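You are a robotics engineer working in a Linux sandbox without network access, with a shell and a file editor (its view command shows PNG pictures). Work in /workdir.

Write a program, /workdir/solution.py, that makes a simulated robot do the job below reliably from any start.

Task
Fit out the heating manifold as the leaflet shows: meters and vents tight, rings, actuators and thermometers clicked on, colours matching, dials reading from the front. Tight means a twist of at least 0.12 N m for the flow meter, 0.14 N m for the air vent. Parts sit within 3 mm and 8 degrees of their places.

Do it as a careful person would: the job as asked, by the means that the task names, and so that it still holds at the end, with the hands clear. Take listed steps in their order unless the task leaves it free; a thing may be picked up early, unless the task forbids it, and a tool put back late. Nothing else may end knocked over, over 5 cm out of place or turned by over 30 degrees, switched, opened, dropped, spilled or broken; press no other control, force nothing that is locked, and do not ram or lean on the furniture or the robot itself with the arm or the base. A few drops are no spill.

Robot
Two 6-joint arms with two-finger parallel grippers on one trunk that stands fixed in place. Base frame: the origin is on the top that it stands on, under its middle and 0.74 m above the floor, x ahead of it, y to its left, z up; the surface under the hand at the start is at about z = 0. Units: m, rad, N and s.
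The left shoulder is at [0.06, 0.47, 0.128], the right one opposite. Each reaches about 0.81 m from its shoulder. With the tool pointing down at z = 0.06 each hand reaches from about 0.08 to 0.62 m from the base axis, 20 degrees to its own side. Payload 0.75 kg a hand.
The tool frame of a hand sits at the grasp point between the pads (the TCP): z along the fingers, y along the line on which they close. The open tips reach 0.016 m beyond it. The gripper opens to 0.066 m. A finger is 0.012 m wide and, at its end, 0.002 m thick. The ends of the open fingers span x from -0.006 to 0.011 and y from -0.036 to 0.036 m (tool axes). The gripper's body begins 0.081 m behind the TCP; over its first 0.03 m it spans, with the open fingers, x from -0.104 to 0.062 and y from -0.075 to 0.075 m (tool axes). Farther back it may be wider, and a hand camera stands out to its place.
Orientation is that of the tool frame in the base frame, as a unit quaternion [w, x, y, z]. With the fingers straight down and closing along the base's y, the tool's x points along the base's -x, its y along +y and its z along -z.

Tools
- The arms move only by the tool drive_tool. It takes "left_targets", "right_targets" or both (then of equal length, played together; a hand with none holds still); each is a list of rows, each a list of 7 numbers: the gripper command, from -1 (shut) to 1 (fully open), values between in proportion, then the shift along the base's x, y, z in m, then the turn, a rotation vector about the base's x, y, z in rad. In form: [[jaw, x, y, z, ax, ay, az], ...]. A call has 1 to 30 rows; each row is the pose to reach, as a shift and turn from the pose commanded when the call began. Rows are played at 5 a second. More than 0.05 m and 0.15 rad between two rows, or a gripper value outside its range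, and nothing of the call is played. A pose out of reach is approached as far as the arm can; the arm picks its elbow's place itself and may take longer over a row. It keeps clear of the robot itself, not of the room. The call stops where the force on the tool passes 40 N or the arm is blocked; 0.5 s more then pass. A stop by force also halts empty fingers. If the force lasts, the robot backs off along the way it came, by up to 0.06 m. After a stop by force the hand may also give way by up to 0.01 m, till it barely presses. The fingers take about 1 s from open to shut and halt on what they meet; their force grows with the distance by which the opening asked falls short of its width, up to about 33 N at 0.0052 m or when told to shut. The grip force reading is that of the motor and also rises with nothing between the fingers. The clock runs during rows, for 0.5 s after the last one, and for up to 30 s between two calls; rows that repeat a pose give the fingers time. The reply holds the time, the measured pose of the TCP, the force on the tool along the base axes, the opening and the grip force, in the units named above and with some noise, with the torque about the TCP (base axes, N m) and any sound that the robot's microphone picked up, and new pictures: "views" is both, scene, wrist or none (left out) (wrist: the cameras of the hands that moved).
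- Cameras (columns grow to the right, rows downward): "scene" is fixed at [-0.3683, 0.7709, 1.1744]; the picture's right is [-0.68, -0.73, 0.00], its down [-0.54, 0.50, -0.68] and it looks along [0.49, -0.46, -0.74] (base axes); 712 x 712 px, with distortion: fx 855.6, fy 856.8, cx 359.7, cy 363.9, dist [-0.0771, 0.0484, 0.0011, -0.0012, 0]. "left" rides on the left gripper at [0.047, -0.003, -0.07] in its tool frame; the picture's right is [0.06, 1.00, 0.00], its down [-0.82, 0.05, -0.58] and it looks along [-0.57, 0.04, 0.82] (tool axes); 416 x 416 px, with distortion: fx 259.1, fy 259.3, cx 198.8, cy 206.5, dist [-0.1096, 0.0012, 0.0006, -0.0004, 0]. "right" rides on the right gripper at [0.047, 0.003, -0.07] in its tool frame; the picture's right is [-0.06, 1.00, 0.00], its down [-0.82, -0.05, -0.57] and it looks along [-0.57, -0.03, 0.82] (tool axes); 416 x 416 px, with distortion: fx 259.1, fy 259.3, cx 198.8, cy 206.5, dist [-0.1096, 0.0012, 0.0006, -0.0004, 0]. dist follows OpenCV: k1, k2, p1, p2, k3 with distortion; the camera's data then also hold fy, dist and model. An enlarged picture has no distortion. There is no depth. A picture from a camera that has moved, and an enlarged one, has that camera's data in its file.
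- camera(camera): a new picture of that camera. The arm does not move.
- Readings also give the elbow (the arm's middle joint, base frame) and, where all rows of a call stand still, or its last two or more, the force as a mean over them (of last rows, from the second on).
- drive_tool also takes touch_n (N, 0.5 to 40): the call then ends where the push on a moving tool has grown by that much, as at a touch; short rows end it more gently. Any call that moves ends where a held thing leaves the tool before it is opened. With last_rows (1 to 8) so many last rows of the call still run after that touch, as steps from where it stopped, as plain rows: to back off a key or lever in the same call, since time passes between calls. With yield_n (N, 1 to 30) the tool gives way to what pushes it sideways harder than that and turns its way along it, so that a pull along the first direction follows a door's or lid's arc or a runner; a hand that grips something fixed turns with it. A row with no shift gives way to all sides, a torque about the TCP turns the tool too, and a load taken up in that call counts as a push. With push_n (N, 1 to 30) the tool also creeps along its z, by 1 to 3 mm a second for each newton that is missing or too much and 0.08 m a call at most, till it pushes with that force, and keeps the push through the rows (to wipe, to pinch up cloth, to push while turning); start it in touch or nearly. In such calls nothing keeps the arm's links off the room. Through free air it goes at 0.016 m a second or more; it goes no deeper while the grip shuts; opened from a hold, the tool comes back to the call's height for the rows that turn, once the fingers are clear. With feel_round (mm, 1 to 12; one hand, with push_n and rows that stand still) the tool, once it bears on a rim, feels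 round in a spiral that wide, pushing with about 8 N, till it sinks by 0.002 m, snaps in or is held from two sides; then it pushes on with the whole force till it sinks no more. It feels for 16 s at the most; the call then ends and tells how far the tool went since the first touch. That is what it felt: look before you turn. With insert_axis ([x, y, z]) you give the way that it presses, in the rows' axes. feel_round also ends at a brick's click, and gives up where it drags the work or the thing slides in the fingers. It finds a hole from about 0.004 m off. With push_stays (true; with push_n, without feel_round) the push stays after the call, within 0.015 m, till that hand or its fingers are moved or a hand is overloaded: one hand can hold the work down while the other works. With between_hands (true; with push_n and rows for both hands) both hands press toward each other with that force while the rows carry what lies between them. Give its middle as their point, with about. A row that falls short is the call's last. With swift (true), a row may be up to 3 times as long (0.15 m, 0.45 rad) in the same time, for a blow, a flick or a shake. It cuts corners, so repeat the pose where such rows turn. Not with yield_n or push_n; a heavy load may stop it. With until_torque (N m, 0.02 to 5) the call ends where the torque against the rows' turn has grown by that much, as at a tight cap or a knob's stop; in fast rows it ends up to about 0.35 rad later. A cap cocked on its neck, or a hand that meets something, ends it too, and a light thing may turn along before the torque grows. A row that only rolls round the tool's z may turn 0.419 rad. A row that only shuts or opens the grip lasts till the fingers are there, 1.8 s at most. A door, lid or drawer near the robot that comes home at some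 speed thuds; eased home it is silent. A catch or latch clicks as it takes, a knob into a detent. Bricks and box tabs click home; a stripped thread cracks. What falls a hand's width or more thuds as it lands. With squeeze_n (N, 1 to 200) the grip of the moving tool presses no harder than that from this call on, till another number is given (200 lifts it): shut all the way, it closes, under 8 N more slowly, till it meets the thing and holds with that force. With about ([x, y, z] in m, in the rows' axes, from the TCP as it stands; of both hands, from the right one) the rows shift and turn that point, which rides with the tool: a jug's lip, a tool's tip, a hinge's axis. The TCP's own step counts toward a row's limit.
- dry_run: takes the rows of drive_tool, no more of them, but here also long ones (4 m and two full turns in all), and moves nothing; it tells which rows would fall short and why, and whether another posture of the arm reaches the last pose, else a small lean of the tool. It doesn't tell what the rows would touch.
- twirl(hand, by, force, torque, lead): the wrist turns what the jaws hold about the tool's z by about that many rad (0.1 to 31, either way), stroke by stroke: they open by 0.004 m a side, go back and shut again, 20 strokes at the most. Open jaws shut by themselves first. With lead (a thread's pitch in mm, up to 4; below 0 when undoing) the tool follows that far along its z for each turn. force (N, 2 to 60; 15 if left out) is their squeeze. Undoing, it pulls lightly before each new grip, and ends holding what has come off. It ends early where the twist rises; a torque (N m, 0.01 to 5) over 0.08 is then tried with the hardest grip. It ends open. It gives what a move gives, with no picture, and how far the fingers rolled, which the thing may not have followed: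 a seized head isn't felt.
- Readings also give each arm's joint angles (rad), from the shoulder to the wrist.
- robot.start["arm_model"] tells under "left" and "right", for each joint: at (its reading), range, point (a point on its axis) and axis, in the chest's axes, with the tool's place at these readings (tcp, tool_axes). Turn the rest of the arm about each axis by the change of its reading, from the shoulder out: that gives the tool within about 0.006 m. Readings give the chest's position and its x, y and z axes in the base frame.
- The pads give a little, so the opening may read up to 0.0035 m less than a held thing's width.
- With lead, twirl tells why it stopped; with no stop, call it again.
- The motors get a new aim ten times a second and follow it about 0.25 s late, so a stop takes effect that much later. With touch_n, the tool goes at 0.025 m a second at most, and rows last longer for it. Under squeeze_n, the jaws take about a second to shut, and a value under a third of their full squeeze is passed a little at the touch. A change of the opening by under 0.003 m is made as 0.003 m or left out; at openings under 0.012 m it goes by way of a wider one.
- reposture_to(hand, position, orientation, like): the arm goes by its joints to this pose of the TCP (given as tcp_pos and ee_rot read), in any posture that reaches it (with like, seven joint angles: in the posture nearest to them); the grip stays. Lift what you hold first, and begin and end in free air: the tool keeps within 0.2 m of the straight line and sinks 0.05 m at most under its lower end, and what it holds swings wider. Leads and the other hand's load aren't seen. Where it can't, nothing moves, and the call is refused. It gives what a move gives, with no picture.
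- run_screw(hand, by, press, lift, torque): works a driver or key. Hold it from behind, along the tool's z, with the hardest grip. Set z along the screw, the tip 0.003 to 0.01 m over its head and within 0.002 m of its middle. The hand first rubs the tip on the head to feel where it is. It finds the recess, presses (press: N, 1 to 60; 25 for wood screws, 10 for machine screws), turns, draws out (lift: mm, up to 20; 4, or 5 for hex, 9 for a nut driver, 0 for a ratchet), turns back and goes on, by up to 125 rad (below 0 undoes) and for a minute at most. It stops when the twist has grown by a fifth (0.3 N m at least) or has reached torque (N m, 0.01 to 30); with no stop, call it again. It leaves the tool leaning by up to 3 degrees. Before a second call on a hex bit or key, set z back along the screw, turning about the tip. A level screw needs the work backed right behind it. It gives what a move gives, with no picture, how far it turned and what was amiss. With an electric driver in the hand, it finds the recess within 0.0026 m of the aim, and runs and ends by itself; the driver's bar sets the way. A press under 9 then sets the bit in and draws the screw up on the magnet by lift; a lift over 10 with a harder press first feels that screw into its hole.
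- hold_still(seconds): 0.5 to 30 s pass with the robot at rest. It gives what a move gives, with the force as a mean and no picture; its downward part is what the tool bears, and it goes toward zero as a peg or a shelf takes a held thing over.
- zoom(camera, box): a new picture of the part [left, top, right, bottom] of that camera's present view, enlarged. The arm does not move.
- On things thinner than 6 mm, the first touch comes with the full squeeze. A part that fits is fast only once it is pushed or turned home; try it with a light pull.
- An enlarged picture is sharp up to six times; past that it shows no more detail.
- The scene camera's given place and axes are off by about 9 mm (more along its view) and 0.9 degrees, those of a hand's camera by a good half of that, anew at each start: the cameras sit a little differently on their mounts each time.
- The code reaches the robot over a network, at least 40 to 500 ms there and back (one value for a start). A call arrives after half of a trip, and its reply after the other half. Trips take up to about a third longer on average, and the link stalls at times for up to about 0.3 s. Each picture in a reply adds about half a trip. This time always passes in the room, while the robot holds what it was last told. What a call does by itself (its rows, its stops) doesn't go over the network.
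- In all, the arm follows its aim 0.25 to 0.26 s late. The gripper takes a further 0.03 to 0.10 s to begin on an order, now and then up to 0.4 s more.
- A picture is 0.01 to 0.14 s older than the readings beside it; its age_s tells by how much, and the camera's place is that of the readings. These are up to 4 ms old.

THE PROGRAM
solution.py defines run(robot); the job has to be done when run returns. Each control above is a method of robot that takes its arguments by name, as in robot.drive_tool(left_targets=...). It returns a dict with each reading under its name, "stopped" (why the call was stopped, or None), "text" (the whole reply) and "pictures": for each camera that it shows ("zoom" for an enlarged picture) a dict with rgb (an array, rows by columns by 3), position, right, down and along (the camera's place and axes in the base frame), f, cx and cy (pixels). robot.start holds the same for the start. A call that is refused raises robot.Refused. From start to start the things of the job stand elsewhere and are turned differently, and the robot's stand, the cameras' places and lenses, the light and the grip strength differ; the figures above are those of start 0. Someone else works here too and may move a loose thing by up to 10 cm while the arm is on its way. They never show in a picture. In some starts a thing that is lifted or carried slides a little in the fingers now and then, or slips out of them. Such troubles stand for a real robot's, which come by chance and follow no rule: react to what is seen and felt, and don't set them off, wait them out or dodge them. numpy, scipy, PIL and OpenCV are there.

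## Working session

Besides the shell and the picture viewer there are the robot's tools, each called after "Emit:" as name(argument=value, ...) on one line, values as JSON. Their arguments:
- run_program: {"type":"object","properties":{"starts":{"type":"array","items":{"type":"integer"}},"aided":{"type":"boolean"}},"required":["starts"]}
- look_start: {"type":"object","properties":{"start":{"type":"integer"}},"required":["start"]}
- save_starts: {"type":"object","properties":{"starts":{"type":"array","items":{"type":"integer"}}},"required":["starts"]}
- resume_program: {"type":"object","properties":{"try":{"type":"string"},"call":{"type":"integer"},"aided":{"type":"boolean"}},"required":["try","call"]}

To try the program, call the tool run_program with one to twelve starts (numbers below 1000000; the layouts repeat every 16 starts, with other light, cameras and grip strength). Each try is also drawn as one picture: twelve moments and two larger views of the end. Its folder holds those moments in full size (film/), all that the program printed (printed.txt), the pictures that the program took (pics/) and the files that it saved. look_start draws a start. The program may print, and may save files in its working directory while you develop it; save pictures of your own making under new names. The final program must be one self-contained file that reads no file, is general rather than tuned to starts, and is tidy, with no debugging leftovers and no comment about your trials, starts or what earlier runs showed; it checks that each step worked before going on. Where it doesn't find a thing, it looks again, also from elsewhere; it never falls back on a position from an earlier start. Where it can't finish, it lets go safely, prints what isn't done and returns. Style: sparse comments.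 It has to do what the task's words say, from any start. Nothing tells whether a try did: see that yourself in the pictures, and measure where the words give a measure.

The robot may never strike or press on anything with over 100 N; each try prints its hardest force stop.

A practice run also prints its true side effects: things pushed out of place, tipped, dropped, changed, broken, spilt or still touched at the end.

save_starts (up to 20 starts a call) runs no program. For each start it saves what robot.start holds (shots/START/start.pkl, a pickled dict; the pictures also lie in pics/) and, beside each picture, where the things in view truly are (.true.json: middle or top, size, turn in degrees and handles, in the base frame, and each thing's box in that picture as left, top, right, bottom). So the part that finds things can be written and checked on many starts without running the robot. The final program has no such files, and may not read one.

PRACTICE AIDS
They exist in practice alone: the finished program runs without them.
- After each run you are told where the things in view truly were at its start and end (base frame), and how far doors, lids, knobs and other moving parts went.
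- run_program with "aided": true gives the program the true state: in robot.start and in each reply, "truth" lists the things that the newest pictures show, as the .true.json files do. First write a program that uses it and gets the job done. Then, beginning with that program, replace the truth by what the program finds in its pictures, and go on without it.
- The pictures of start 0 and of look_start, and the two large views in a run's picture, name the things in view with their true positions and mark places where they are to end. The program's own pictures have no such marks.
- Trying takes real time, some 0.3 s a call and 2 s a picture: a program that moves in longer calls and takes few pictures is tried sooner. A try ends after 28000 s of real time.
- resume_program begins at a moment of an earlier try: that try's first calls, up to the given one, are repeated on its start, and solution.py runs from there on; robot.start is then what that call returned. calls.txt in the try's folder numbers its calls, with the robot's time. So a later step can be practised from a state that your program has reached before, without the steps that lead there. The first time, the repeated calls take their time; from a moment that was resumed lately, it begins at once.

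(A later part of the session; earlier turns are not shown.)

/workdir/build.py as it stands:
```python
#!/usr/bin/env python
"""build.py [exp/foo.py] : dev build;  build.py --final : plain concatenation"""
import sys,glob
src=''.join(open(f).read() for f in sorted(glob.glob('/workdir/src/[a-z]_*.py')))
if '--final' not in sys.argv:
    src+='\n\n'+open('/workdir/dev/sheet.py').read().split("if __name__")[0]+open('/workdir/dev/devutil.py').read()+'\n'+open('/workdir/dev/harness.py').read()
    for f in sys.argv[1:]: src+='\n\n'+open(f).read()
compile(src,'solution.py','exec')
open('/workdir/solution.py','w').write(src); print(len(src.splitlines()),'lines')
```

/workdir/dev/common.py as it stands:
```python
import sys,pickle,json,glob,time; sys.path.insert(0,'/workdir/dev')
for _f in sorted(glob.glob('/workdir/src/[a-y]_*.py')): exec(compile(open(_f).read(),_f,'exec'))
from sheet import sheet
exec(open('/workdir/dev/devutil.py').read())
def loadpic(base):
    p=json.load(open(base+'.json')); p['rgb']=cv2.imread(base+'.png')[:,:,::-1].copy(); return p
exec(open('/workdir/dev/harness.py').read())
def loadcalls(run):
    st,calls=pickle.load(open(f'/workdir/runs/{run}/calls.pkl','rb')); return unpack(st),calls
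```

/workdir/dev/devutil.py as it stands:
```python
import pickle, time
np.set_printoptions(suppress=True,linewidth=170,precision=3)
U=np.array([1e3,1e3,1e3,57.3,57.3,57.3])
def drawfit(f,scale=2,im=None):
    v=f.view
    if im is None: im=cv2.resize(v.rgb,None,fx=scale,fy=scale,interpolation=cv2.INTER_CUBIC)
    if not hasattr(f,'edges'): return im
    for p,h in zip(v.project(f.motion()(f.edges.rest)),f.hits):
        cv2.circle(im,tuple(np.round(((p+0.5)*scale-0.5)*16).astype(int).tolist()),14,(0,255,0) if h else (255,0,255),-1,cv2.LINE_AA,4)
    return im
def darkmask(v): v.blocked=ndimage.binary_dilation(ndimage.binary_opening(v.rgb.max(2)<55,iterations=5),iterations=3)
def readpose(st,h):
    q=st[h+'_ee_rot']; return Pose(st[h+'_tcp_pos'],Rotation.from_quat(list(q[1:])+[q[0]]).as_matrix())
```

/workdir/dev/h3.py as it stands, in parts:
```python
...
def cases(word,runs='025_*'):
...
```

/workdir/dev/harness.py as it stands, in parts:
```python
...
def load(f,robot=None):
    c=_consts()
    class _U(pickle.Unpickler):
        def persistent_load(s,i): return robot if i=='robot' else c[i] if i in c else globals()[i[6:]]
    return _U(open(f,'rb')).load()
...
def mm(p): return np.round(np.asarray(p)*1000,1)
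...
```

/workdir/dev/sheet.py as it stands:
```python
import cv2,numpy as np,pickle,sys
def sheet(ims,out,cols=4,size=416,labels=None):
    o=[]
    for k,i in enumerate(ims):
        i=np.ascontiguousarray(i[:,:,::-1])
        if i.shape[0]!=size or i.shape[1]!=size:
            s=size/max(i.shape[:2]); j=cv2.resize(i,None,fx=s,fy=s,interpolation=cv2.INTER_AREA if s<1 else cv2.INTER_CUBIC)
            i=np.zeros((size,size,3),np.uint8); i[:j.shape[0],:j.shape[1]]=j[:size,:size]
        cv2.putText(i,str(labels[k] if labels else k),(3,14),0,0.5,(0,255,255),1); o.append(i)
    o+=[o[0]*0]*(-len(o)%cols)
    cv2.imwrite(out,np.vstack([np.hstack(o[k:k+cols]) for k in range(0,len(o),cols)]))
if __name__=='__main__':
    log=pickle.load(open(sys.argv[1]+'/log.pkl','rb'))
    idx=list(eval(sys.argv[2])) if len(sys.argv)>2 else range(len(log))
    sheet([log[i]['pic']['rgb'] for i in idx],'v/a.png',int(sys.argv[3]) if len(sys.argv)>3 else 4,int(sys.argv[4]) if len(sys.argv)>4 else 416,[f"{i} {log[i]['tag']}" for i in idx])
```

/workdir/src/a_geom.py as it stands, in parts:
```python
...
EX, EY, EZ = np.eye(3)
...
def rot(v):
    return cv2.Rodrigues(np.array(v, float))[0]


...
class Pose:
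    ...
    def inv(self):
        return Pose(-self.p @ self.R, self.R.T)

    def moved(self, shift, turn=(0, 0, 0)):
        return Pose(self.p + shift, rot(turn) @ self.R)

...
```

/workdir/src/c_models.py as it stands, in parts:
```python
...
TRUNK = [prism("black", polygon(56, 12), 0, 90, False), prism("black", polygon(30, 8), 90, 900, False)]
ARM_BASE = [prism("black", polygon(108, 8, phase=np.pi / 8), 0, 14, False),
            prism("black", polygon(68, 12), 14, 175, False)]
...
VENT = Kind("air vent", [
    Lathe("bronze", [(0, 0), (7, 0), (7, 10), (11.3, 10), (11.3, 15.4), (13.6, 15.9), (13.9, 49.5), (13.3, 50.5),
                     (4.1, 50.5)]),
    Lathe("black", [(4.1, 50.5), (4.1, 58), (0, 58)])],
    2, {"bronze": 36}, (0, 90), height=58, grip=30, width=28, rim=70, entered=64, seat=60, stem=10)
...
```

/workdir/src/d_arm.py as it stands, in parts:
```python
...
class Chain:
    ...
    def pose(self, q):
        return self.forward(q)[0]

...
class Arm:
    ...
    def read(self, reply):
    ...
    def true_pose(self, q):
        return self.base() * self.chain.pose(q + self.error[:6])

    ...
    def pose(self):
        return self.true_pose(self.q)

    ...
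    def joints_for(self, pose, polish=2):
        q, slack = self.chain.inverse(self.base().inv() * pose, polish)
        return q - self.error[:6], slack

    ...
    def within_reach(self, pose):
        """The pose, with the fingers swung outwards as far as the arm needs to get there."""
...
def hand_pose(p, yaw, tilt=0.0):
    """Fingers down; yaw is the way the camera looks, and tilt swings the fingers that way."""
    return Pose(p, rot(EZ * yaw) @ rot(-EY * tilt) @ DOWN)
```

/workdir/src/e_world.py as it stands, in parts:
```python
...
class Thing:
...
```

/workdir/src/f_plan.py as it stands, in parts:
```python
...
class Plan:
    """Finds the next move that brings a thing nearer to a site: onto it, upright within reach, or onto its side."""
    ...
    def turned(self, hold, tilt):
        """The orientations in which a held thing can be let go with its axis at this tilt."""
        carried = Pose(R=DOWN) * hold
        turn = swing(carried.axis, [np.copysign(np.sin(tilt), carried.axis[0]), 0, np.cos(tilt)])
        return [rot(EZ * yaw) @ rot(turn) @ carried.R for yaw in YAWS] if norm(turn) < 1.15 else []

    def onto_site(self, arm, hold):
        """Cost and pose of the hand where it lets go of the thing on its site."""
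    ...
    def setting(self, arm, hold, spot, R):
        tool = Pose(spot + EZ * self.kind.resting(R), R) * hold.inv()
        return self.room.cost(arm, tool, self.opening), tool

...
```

Emit:
resume_program(try="041_start2003", call=1268)

```text
start 2003: the program ran to its end; ended at 1588 s after 150 calls; force stops 0; side effects: wr vent1 is still touched; picture: runs/046_start2003/film.png
truly, at the start (base frame, m): lock collar middle [0.449, 0.44, 0.006], turned 16.0 degrees; lock collar middle [0.188, 0.312, 0.006], turned -124.0 degrees; lock collar middle [0.364, 0.141, 0.006], turned 166.0 degrees; lock collar middle [0.23, 0.525, 0.006], turned 46.0 degrees; flow meter middle [0.335, 0.449, 0.05], turned -85.0 degrees; valve adapter ring middle [0.082, -0.102, 0.006], turned -140.0 degrees; yellow actuator middle [0.076, -0.321, 0.026], turned -108.0 degrees; flow meter middle [0.34, 0.396, 0.05], turned -85.0 degrees; valve adapter ring middle [0.188, -0.259, 0.006], turned -106.0 degrees; green actuator middle [0.353, -0.227, 0.026], turned -126.0 degrees; flow meter middle [0.345, 0.344, 0.05], turned -85.0 degrees; valve adapter ring middle [0.229, -0.202, 0.006], turned -97.0 degrees; orange actuator middle [0.177, -0.36, 0.026], turned -96.0 degrees; flow meter middle [0.35, 0.291, 0.05], turned -85.0 degrees; valve adapter ring middle [0.155, -0.19, 0.006], turned -119.0 degrees; purple actuator middle [0.372, -0.301, 0.026], turned -75.0 degrees
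truly, at the end (base frame, m): lock collar middle [0.449, 0.44, 0.006], turned 16.0 degrees; lock collar middle [0.188, 0.312, 0.006], turned -124.0 degrees; lock collar middle [0.23, 0.525, 0.006], turned 46.0 degrees; flow meter middle [0.305, 0.098, 0.092], turned 171.0 degrees; valve adapter ring middle [0.082, -0.102, 0.006], turned -140.0 degrees; yellow actuator middle [0.076, -0.321, 0.026], turned -108.0 degrees; flow meter middle [0.305, 0.042, 0.092], turned -129.0 degrees; valve adapter ring middle [0.188, -0.259, 0.006], turned -106.0 degrees; green actuator middle [0.353, -0.227, 0.026], turned -126.0 degrees; flow meter middle [0.305, -0.013, 0.092], turned -157.0 degrees; valve adapter ring middle [0.229, -0.202, 0.006], turned -97.0 degrees; orange actuator middle [0.177, -0.36, 0.026], turned -96.0 degrees; flow meter middle [0.305, -0.067, 0.092], turned 111.0 degrees; valve adapter ring middle [0.155, -0.19, 0.006], turned -119.0 degrees; purple actuator middle [0.372, -0.301, 0.026], turned -75.0 degrees; air vent middle [0.275, 0.444, 0.047], turned -84.0 degrees
ght_ft_force', 'right_ft_torque', 'right_gripper_width', 'right_finger_force', 'right_joint angles', 'right_elbow', "left joints allow a turn about the tool's z of", 'chest position', 'chest axes', 'pictures', 'arm_model']
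L [97.8 81.7 67.1] yaw 300 tilt 11 q [ 1.55  0.12  2.   -0.14  0.85  0.54] -0.19324574693815724
3.5 0.0 miss [ 2.3 -2.6 -0.5] q2 0.417 []
3.5 11.4 miss [-2.2  6.6 24.1] q2 0.296 ['row 11 (row 11: the arm is stretched; short by 0.017 m and 0.035 rad)']
3.5 1.7 miss [ 2.7 -1.3 -1.6] q2 0.433 []
3.5 11.4 miss [-0.7  2.6 22.5] q2 0.301 ['row 11 (row 11: the arm is stretched; short by 0.011 m and 0.017 rad)']
3.5 3.7 miss [ 2.  -1.6 -6.5] q2 0.379 []
3.5 5.1 miss [  1.6  -4.  -13.9] q2 0.353 []
3.5 9.9 miss [ 2.8  2.7 23.8] q2 0.27 ['row 11 (row 11: the arm is stretched; short by 0.008 m and 0.017 rad)']
3.5 4.9 miss [-0.5  0.3 21.8] q2 0.232 ['row 11 (row 11: the arm is stretched; short by 0.003 m and 0.0 rad)']
3.5 6.6 miss [ 1.9 -2.2 -7.4] q2 0.385 []
3.5 0.3 miss [ 0.2 -0.9 -4.1] q2 0.466 []
3.5 9.0 miss [ 3.7  5.5 24.8] q2 0.306 ['row 11 (row 11: the arm is stretched; short by 0.014 m and 0.035 rad)']
3.5 6.5 miss [ 1.3  1.1 20.9] q2 0.31 ['row 11 (row 11: the arm is stretched; short by 0.005 m and 0.017 rad)']
3.5 4.0 miss [ 3.8 -1.  -6.3] q2 0.415 []
3.5 9.5 miss [ 2.3  0.  22.7] q2 0.264 ['row 11 (row 11: the arm is stretched; short by 0.005 m and 0.0 rad)']
3.5 3.6 miss [ 3.7 -2.3 -7.8] q2 0.428 []
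3.5 5.4 miss [ 0.1  0.6 23. ] q2 0.291 ['row 11 (row 11: the arm is stretched; short by 0.004 m and 0.0 rad)']
3.5 1.6 miss [ 2.2 -1.5 -7.5] q2 0.383 []
3.5 4.8 miss [ 1.5 -2.  -7.1] q2 0.399 []
3.5 2.4 miss [ 0.4 -0.7 -6.4] q2 0.425 []
3.5 3.1 miss [ 0.3 -1.2 -5.2] q2 0.412 []
3.5 9.0 miss [ 1.9  0.7 21.3] q2 0.232 ['row 11 (row 11: the arm is stretched; short by 0.005 m and 0.0 rad)']
3.5 3.4 miss [ 0.6 -3.6 -7.6] q2 0.369 []
3.5 5.8 miss [  6.  -4. -11.] q2 0.243 []
3.5 11.8 miss [ 0.8  3.5 22.8] q2 0.278 ['row 11 (row 11: the arm is stretched; short by 0.013 m and 0.035 rad)']
3.5 11.5 miss [-0.8  5.8 23. ] q2 0.289 ['row 11 (row 11: the arm is stretched; short by 0.015 m and 0.035 rad)']
3.5 8.7 miss [ 2.6  3.4 24. ] q2 0.249 ['row 11 (row 11: the arm is stretched; short by 0.009 m and 0.017 rad)']
3.5 6.5 miss [ 3.6 -3.3 -8.8] q2 0.309 []
3.5 3.3 miss [ 4.6 -1.8 -3.3] q2 0.406 []
3.5 1.9 miss [ 1.3  0.  -5.5] q2 0.465 []
3.5 11.6 miss [ 0.   4.7 24.5] q2 0.232 ['row 11 (row 11: the arm is stretched; short by 0.014 m and 0.035 rad)']
```

```bash
cd /workdir; python build.py --final; export OMP_NUM_THREADS=1 OPENBLAS_NUM_THREADS=1; awk '$1>540 && $1<1269 && $4=="camera" && prev!="camera"{n++} {prev=$4} END{print "looks",n,"cycles",n/3}' runs/041_start2003/calls.txt; cat > dev/m8.py <<'E'
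exec(open('/workdir/dev/cases.py').read())
job=load('/workdir/v/m3.pkl'); w=job.world; arm=job.arms[0]; site=w.sites[5]
w.robot = [(TRUNK, Pose((arm.shoulder - arm.chain.shoulder) * (1, 1, 0)))]+[(ARM_BASE, Pose(a.shoulder * (1, 1, 0))) for a in job.arms]
t=Thing(VENT,Pose([0.0984,0.0798,0],rot([0.001,0.002,0.3]))); P=Plan(w,job.arms,t,site)
for k in range(1,33):
    g=hand_pose([0.0986,0.0796,0.0481],np.radians(300),0.2); hold=g.inv()*t.pose
    tool=P.setting(arm,hold,t.pose.p*(1,1,0),P.turned(hold,0)[20])[1]; t.pose=Pose(t.pose.p,(tool*hold).R)
    if k>24:
        hold=g.inv()*t.pose; c,tl=P.onto_site(arm,hold); s=''
        if c<np.inf:
            goal=tl*hold; above=Pose([*goal.p[:2],VENT.rim],goal.R).moved(EZ*0.016)*hold.inv()
            q=arm.joints_for(arm.within_reach(above))[0]; s=f'end of move {mm(arm.true_pose(q).p)} q {q.round(2)}'
        print(k,np.linalg.svd(t.pose.R)[1].round(4),round(c,1),s)
E
python dev/m8.py
```

```text
2166 lines
looks 92 cycles 30.6667
25 [1. 1. 1.] inf 
26 [1. 1. 1.] inf 
27 [1.001 1.001 1.   ] inf 
28 [1.002 1.002 1.   ] inf 
29 [1.007 1.005 1.   ] inf 
30 [1.02  1.016 1.   ] inf 
31 [1.062 1.05  0.998] inf 
32 [1.199 1.156 0.995] 1.1 end of move [ 225.  -123.   132.3] q [ 1.32  1.08  0.13 -0.    1.73 -0.02]
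```

```bash
cd /workdir; ls; wc -l src/*; cat build.py; cat src/d_arm.py
```

```text
build.py
dev
exp
old
pics
runs
shots
solution.py
src
start0
v
   256 src/a_geom.py
   232 src/b_fit.py
   145 src/c_models.py
   391 src/d_arm.py
   352 src/e_world.py
   300 src/f_plan.py
   490 src/g_job.py
  2166 total
#!/usr/bin/env python
"""build.py [exp/foo.py] : dev build;  build.py --final : plain concatenation"""
import sys,glob
src=''.join(open(f).read() for f in sorted(glob.glob('/workdir/src/[a-z]_*.py')))
if '--final' not in sys.argv:
    src+='\n\n'+open('/workdir/dev/sheet.py').read().split("if __name__")[0]+open('/workdir/dev/devutil.py').read()+'\n'+open('/workdir/dev/harness.py').read()
    for f in sys.argv[1:]: src+='\n\n'+open(f).read()
compile(src,'solution.py','exec')
open('/workdir/solution.py','w').write(src); print(len(src.splitlines()),'lines')


# ---------------------------------------------------------------- the arms

JOINTS = (0, 1, 3, 4, 5, 6)
OPEN = 0.066
# Prior of the calibration: joint offsets, camera mount (shift, turn), base (shift, turn).
CALIBRATION = np.r_[0.015, 0.012, 0.015, 0.055, 0.04, 0.055, [0.005] * 3, [0.007] * 3,
                    0.03, 0.03, 0.005, 0.004, 0.004, 0.012]
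BAND = np.array([0.0042, 0.002, 0.003, 0.0015, 0.001, 0.005])
STIFFNESS = np.array([60, 265, 227, 20, 70, 20])
READING_NOISE = np.r_[[0.00025] * 3, [0.0012] * 3]
# The robot keeps these points of a hand about this far from the foot of its arm.
HAND_POINTS = np.array([(6, -26, -24), (6, 26, -24), (-5, -19, -94), (-5, 19, -94)]) * MM
FOOT_DISTANCES = np.array([138, 138, 168, 168]) * MM


class Mishap(Exception):
    """Something did not go as planned; the step has to look again."""


def floats(values):
    return [float(v) for v in values]


def about(point, v):
    R = rot(v)
    return Pose(point - R @ point, R)


class Chain:
    """Kinematics of one arm as its motors see it."""

    def __init__(self, model, chest):
        self.axes, self.points, whole = [], [], Pose(chest)
        for j in JOINTS:
            axis, point = np.array(model["axis"][j]), np.array(model["point"][j])
            self.axes.append(whole.R @ unit(axis))
            self.points.append(whole(point))
            whole = whole * about(point, -unit(axis) * model["at"][j])
        self.tool = whole * Pose(model["tcp"], np.array(model["tool_axes"]).T)
        self.tool.R = rot(rotvec(self.tool.R))
        self.limits = np.array([model["range"][j] for j in JOINTS])
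        self.shoulder, self.elbow, self.wrist = self.points[1], self.points[2], self.points[4]
        self.upper, self.fore = norm(self.elbow - self.shoulder), norm(self.wrist - self.elbow)
        self.wrist_in_tool = self.tool.inv()(self.wrist)

    def forward(self, q):
        """The tool's pose, and each joint's axis and a point on it."""
        whole, axes, points = Pose(), [], []
        for axis, point, angle in zip(self.axes, self.points, q):
            axes.append(whole.R @ axis)
            points.append(whole(point))
            whole = whole * about(point, axis * angle)
        return whole * self.tool, np.array(axes), np.array(points)

    def pose(self, q):
        return self.forward(q)[0]

    def jacobian(self, q, point=None):
        tool, axes, points = self.forward(q)
        return np.r_[np.cross(axes, (tool.p if point is None else point) - points).T, axes.T]

    def inverse(self, pose, polish=2):
        """Elbow-up joint angles for a pose, and how far the wrist is from full stretch."""
        def elevation(v):
            return np.arctan2(v[2], v[0])

        to = pose(self.wrist_in_tool) - self.shoulder
        slack = self.upper + self.fore - norm(to)
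        span = np.clip(norm(to), 0.05, self.upper + self.fore - 1e-4)
        upper = np.arctan2(to[2], np.hypot(*to[:2])) + np.arccos(
            (self.upper ** 2 + span ** 2 - self.fore ** 2) / (2 * self.upper * span))
        bend = np.arccos((span ** 2 - self.upper ** 2 - self.fore ** 2) / (2 * self.upper * self.fore))
        q = np.zeros(6)
        q[0] = np.arctan2(to[1], to[0]) * self.axes[0][2]
        q[1] = elevation(self.elbow - self.shoulder) - upper
        q[2] = wrap(elevation(self.wrist - self.elbow) - (upper - bend) - q[1])
        rest = self.pose(q).R.T @ pose.R
        roll, pitch = self.tool.R.T @ self.axes[3], self.tool.R.T @ self.axes[4]
        frame = np.c_[roll, pitch, np.cross(roll, pitch)]
        q[3:] = Rotation.from_matrix(frame.T @ rest @ frame).as_euler("XYX")
        q[5] *= np.sign(self.axes[3] @ self.axes[5])
        for _ in range(polish if slack > 0.002 else 0):
            q += np.linalg.lstsq(self.jacobian(q), pose.minus(self.pose(q)), rcond=1e-3)[0]
        return q, slack


class Arm:
    """An arm that learns from its camera where its hand truly is, and allows for its joints' friction."""

    def __init__(self, robot, name):
        self.robot, self.name = robot, name
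        self.chain = Chain(robot.start["arm_model"][name], robot.start["chest position"])
        self.forget()
        self.lean = np.zeros(6)
        self.jaw = 1.0
        self.held = self.hold = None
        self.target = None
        self.sounds = ""
        self.read(robot.start)
        self.aim = self.reading.R
        self.mount = self.reading.inv() * View(robot.start["pictures"][name]).given

    def read(self, reply):
        w, x, y, z = reply[self.name + "_ee_rot"]
        self.reading = Pose(reply[self.name + "_tcp_pos"], Rotation.from_quat([x, y, z, w]).as_matrix())
        self.q = self.chain.inverse(self.reading)[0]
        self.width = reply[self.name + "_gripper_width"]
        self.force = np.array(reply[self.name + "_ft_force"])
        self.torque = np.array(reply[self.name + "_ft_torque"])
        self.sounds += str(reply.get("heard") or "")

    # ---- where the hand truly is

    def forget(self):
        self.error, self.error_covariance = np.zeros(18), np.diag(CALIBRATION ** 2)
        self.sightings, self.local = [], np.zeros(3)

    def base(self):
        return Pose(self.error[12:15] + self.local) * about(self.chain.shoulder, self.error[15:])

    @property
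    def shoulder(self):
        return self.chain.shoulder + self.error[12:15]

    def true_pose(self, q):
        return self.base() * self.chain.pose(q + self.error[:6])

    @property
    def pose(self):
        return self.true_pose(self.q)

    @property
    def true_mount(self):
        return self.mount.moved(self.error[6:9], self.error[9:12])

    def joints_for(self, pose, polish=2):
        q, slack = self.chain.inverse(self.base().inv() * pose, polish)
        return q - self.error[:6], slack

    def allows(self, q):
        inside = np.all((q > self.chain.limits[:, 0] + 0.05) & (q < self.chain.limits[:, 1] - 0.05))
        return inside and abs(q[3]) < 1.5 and q[4] > 0.25

    def cramp(self, tool):
        """By about how much a pose is too near to the arm's foot."""
        return np.max(FOOT_DISTANCES - np.linalg.norm(tool(HAND_POINTS) - (*self.shoulder[:2], 0.03), axis=1))

    def near_trunk(self, tool):
        return norm(self.base().inv()(tool.p)[:2]) < 0.22

    def passes_trunk(self, tool):
        out, trunk = (tool.p - self.shoulder)[:2], -self.chain.shoulder[:2]
        return 0 < out @ trunk < out @ out and norm(trunk - out * (out @ trunk) / (out @ out)) < 0.11

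    def reaches(self, pose, spare=0.007):
        q, slack = self.joints_for(pose, 0)
        return slack > spare and self.allows(q)

    def within_reach(self, pose):
        """The pose, with the fingers swung outwards as far as the arm needs to get there."""
        sideways = unit(np.cross(pose.p - self.shoulder, EZ))
        for angle in np.arange(0, 1.0, 0.01):
            swung = pose.moved(0, sideways * angle)
            if norm(swung(self.chain.wrist_in_tool) - self.shoulder) < self.chain.upper + self.chain.fore - 0.004:
                if swung.p[2] < 0.06 or self.joints_for(swung, 0)[0][4] < self.chain.limits[4, 1] - 0.04:
                    break
        return swung

    def camera_model(self, q):
        """The camera's pose and its derivative by the calibration; for q None, in the tool's frame."""
        slope = np.zeros((6, 18))
        if q is None:
            slope[:, 6:12] = np.eye(6)
            return self.true_mount, slope
        tool = self.true_pose(q)
        camera = tool * self.true_mount
        slope[:, :6] = self.chain.jacobian(q + self.error[:6], self.base().inv()(camera.p))
        slope[:, 6:12] = np.kron(np.eye(2), tool.R)
        slope[:, 12:] = np.eye(6)
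        slope[:3, 15:] = np.cross(np.eye(3), camera.p - self.chain.shoulder).T
        return camera, slope

    def calibrate(self, q, camera, covariance):
        self.sightings.append((q, camera, np.linalg.inv(covariance)))
        if len(self.sightings) > 50:
            del self.sightings[20]
        for _ in range(4 if len(self.sightings) < 12 else 1):
            normal = np.diag(CALIBRATION ** -2)
            pull = -normal @ self.error
            for q, seen, information in self.sightings:
                expected, slope = self.camera_model(q)
                miss = seen.minus(expected)
                weight = information / (1 + (miss @ information @ miss / 40 if len(self.sightings) > 8 else 0))
                normal = normal + slope.T @ weight @ slope
                pull = pull + slope.T @ weight @ miss
            self.error_covariance = np.linalg.inv(normal)
            self.error = self.error + self.error_covariance @ pull

    def fingers(self, tool=None):
        tool = self.pose if tool is None else tool
        return [(FINGERS[side], tool * Pose(side * EY * self.width / 2)) for side in (-1, 1)]

    def look(self):
        """A picture, taken again if the hand had not come to rest."""
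        for _ in range(3):
            reply = self.robot.camera(camera=self.name)
            self.sounds += str(reply.get("heard") or "")
            view = View(reply["pictures"][self.name])
            before, self.reading = self.reading, view.given * self.mount.inv()
            if norm(self.reading.minus(before) / READING_NOISE) < 2.5:
                break
        view.q = self.q = self.chain.inverse(self.reading)[0]
        view.pose = self.camera_model(view.q)[0]
        return view

    def sight(self, view, bodies, chosen, on_hand=False, focus=None):
        """Fits bodies of known place and learns from it; what error is left at the focus is allowed for locally."""
        q, self.local = None if on_hand else view.q, np.zeros(3)
        view.pose, slope = self.camera_model(q)
        noise = np.diag(READING_NOISE ** 2) * (0.2 if on_hand else 1)
        prior = slope @ self.error_covariance @ slope.T + 9 * noise
        fit = Fit(view, bodies, chosen, view.pose.p, np.linalg.cholesky(prior).T)
        spread = np.sqrt(np.trace(prior[:3, :3])) / 0.15 + np.sqrt(np.trace(prior[3:, 3:]))
        if spread > 0.03:
            fit.search((12, 8, 4) if spread > 0.06 else (5,), 9000 if spread > 0.06 else 600)
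        fit.refine((4, 3, 2, 1.5) if spread > 0.03 else (3, 1.5, 1.5))
        seen = fit.motion().inv() * view.pose
        good = fit.count > (40 if on_hand else 90) and fit.share > 0.5
        if good:
            information = np.linalg.inv(fit.covariance) - 0.999 * np.eye(6)
            unbiased = np.linalg.solve(information, np.linalg.solve(fit.covariance, fit.x))
            covariance = fit.freedom.T @ np.linalg.inv(information) @ fit.freedom
            self.calibrate(q, fit.motion(unbiased).inv() * view.pose, 3 * covariance + noise)
            if focus is not None:
                self.local = np.clip(0.7 * (focus - (self.camera_model(q)[0] * seen.inv())(focus)), -0.002, 0.002)
        view.pose = self.camera_model(view.q)[0]
        return good

    # ---- moving

    def lag(self, q, lean):
        """How far the joints' aim lies beyond where they come to rest."""
        _, axes, points = self.chain.forward(q)
        lever = np.cross(axes, points[5] - points)[:, 2]
        return lean * (BAND + np.abs(lever) * (0, 0.018, 0.012, 0, 0, 0)) + lever * (0, 0.035, 0.03, 0, 0, 0)

    def present_aim(self):
        """The joints' aim: known from the last move if the hand bears on something, else from where it rests."""
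        return self.q + self.lag(self.q, self.lean) if self.target is None else self.target

    def send(self, rows, target):
        rows = [[self.jaw] + floats(row) for row in rows]
        reply = self.robot.drive_tool(**{self.name + "_targets": rows})
        self.read(reply)
        stopped = reply["stopped"] or ""
        last = re.search(r"in row (\d+)", stopped)
        if "measured one" in stopped:
            self.aim, self.target, self.lean = self.reading.R, self.q, np.zeros(6)
        else:
            self.aim = rot(rows[min(int(last[1]), len(rows)) - 1 if last else -1][4:]) @ self.aim
            self.target = None if stopped else target
        return stopped

    def play(self, aims, jaw=None, bearing=False):
        """Sends the rows for a list of joint aims."""
        self.jaw = self.jaw if jaw is None else float(np.clip(2 * jaw / OPEN - 1, -1, 1))
        miss = rotvec(self.aim @ self.chain.pose(aims[0]).R.T)
        offset = np.r_[0, 0, 0, np.linalg.lstsq(self.chain.jacobian(aims[0])[3:, 3:], miss, rcond=0.05)[0]]
        poses = [self.chain.pose(aims[0] + offset)]
        for before, q in zip(aims, aims[1:]):
            step = self.chain.pose(q + offset).minus(poses[-1])
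            count = int(max(norm(step[:3]) / 0.047, norm(step[3:]) / 0.14)) + 1
            poses += [self.chain.pose(between + offset) for between in np.linspace(before, q, count + 1)[1:]]
        stopped = ""
        while len(poses) > 1 and not stopped:
            rows = []
            for pose in poses[1:31]:
                row = pose.minus(poses[0])
                if rows and norm(row[3:]) > 2.6:
                    break
                rows.append(row)
            poses = poses[len(rows):]
            stopped = self.send(rows, aims[-1] if bearing else None)
        if stopped and not bearing:
            raise Mishap(stopped)

    def roll(self, by):
        """Turns the last joint alone, clockwise as seen from the wrist; returns the twist that it meets."""
        count, sense = int(abs(by) / 0.415) + 1, np.sign(self.chain.axes[5] @ self.chain.tool.axis)
        rows = [np.r_[0, 0, 0, self.aim[:, 2] * by * (k + 1) / count] for k in range(count)]
        self.lean[5] = sense * np.sign(by)
        stopped = self.send(rows, self.present_aim() + sense * by * np.eye(6)[5])
        if stopped:
            raise Mishap(stopped)
        return -self.torque @ self.reading.axis

    def anchor(self):
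        """Tells the arm outright where it is, so that the way in which the tool is aimed is known."""
        aim = self.chain.pose(self.q + self.lag(self.q, 0))
        x, y, z, w = Rotation.from_matrix(aim.R).as_quat()
        self.read(self.robot.reposture_to(hand=self.name, position=floats(aim.p), orientation=floats([w, x, y, z]),
                                          like=floats(np.insert(self.q, 2, 0))))
        self.aim, self.target, self.lean = aim.R, None, np.zeros(6)

    def way(self, corners, start=None, step=0.01):
        """Joint angles along a way from corner to corner (true poses) that bends round the shoulder."""
        way, centre = [self.q if start is None else start], self.shoulder * (1, 1, 0)
        for corner in corners:
            first, last = way[-1], self.joints_for(self.within_reach(corner))[0]
            begin = self.true_pose(first)
            a, b = begin.p - centre, corner.p - centre
            turn = heading(b) - heading(a)
            b, axis = rot(-EZ * turn) @ b, rot(-EZ * turn) @ corner.axis
            count = int(max(norm(corner.p - begin.p), abs(last[5] - first[5]) / 10, norm(axis - begin.axis) / 3) / step)
            for t in np.arange(1, count + 1) / (count + 1):
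                bent = Pose(a + t * (b - a), rot(t * swing(begin.axis, axis)) @ begin.R)
                q = self.joints_for(self.within_reach(Pose(centre, rot(EZ * t * turn)) * bent), 0)[0]
                q[5] = first[5] + t * (last[5] - first[5])
                way.append(q)
            way.append(last)
        return np.array(way)

    def permits(self, tool, opening):
        """Whether the robot would let the hand come down to a pose, which it won't close to its own body."""
        if self.cramp(tool) < -0.04 and not self.near_trunk(tool):
            return True
        deeper = tool.moved(0.002 * (unit(self.shoulder - tool.p) - EZ))
        way = self.way([self.pose.moved(EZ * 0.1), tool.moved(EZ * 0.15), deeper], step=0.03)
        origin = Pose(self.chain.pose(self.present_aim()).p, self.aim)
        rows = [self.chain.pose(way[k]).minus(origin) for k in np.linspace(1, len(way) - 1, 14).round().astype(int)]
        for before, row in zip(rows, rows[1:]):
            if before[3:] @ row[3:] < -4:
                row[3:] -= 2 * np.pi * unit(row[3:])
        reply = self.robot.dry_run(**{self.name + "_targets": [[2 * opening / OPEN - 1] + floats(row) for row in rows]})
        return not re.search(r"14 \(row \d+: the arm would meet (?!the other)", reply["text"])

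    def follow(self, corners, speed=0.04, jaw=None, bearing=False):
        """Goes along the corners at so many metres a row, easing out at the end."""
        way = self.way(corners)
        steps = [self.chain.pose(b).minus(self.chain.pose(a)) for a, b in zip(way, way[1:])]
        cost = np.r_[0, np.cumsum([max(norm(s[:3]) / speed, norm(s[3:]) / 0.125, 1e-6) for s in steps])]
        marks, rate = [cost[-1]], min(0.004 / speed, 0.5)
        while marks[-1] > 1e-9:
            marks.append(max(marks[-1] - min(rate, 0.35 + 0.5 * marks[-1]), 0))
            rate = min(2 * rate, 1)
        stops = np.array([np.interp(marks[::-1], cost, way[:, j]) for j in range(6)]).T
        aims = [self.present_aim()]
        for before, q in zip(stops, stops[1:]):
            self.lean = np.clip(self.lean + (q - before) / 0.001, -1, 1)
            aims.append(q + self.lag(q, self.lean))
        self.play(aims, jaw, bearing)

    def nudge(self, goal):
        """A short move in which each joint that has to turn is taken through its dead band."""
        aims = [self.present_aim()]
        wanted = self.joints_for(goal)[0] - self.q
        turns = np.abs(wanted) > (0.0005, 0.0006, 0.0007, 0.0015, 0.0015, 0.006)
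        wanted, self.lean = wanted * turns, np.where(turns, np.sign(wanted), self.lean)
        step = self.chain.jacobian(self.q) @ wanted
        count = int(max(norm(step[:3]) / 0.006, norm(step[3:]) / 0.05)) + 1
        aims += [q + self.lag(q, self.lean) for q in np.linspace(self.q, self.q + wanted, count + 1)[1:]]
        self.play(aims + aims[-1:])

    def settle(self, goal, tolerance, point=(0, 0, TIP), tries=3):
        """Nudges until a point that rides with the tool is where the goal puts it; returns the miss."""
        goal = self.within_reach(goal)
        for left in range(tries, -1, -1):
            miss = norm((goal(point) - self.pose(point)) * (1, 1, 0.5))
            if not left or miss < tolerance and norm(goal.minus(self.pose)[3:]) < 0.02:
                return miss
            self.nudge(goal)

    def bear(self, goal, force=0.0):
        """Aims at a pose near by and bears straight down there, whatever holds the hand back."""
        q = self.joints_for(goal)[0]
        loaded = q - force * self.chain.jacobian(q)[2] / STIFFNESS
        first = self.present_aim()
        self.lean = np.clip((loaded - self.q) / 0.005, -1, 1)
        last = loaded + self.lag(q, self.lean)
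        count = int(norm(self.chain.pose(last).p - self.chain.pose(first).p) / 0.006) + 1
        self.play([*np.linspace(first, last, count + 1), last], bearing=True)

    def grip(self, opening):
        self.play([self.present_aim()] * 2, opening, self.target is not None)


def hand_pose(p, yaw, tilt=0.0):
    """Fingers down; yaw is the way the camera looks, and tilt swings the fingers that way."""
    return Pose(p, rot(EZ * yaw) @ rot(-EY * tilt) @ DOWN)
```

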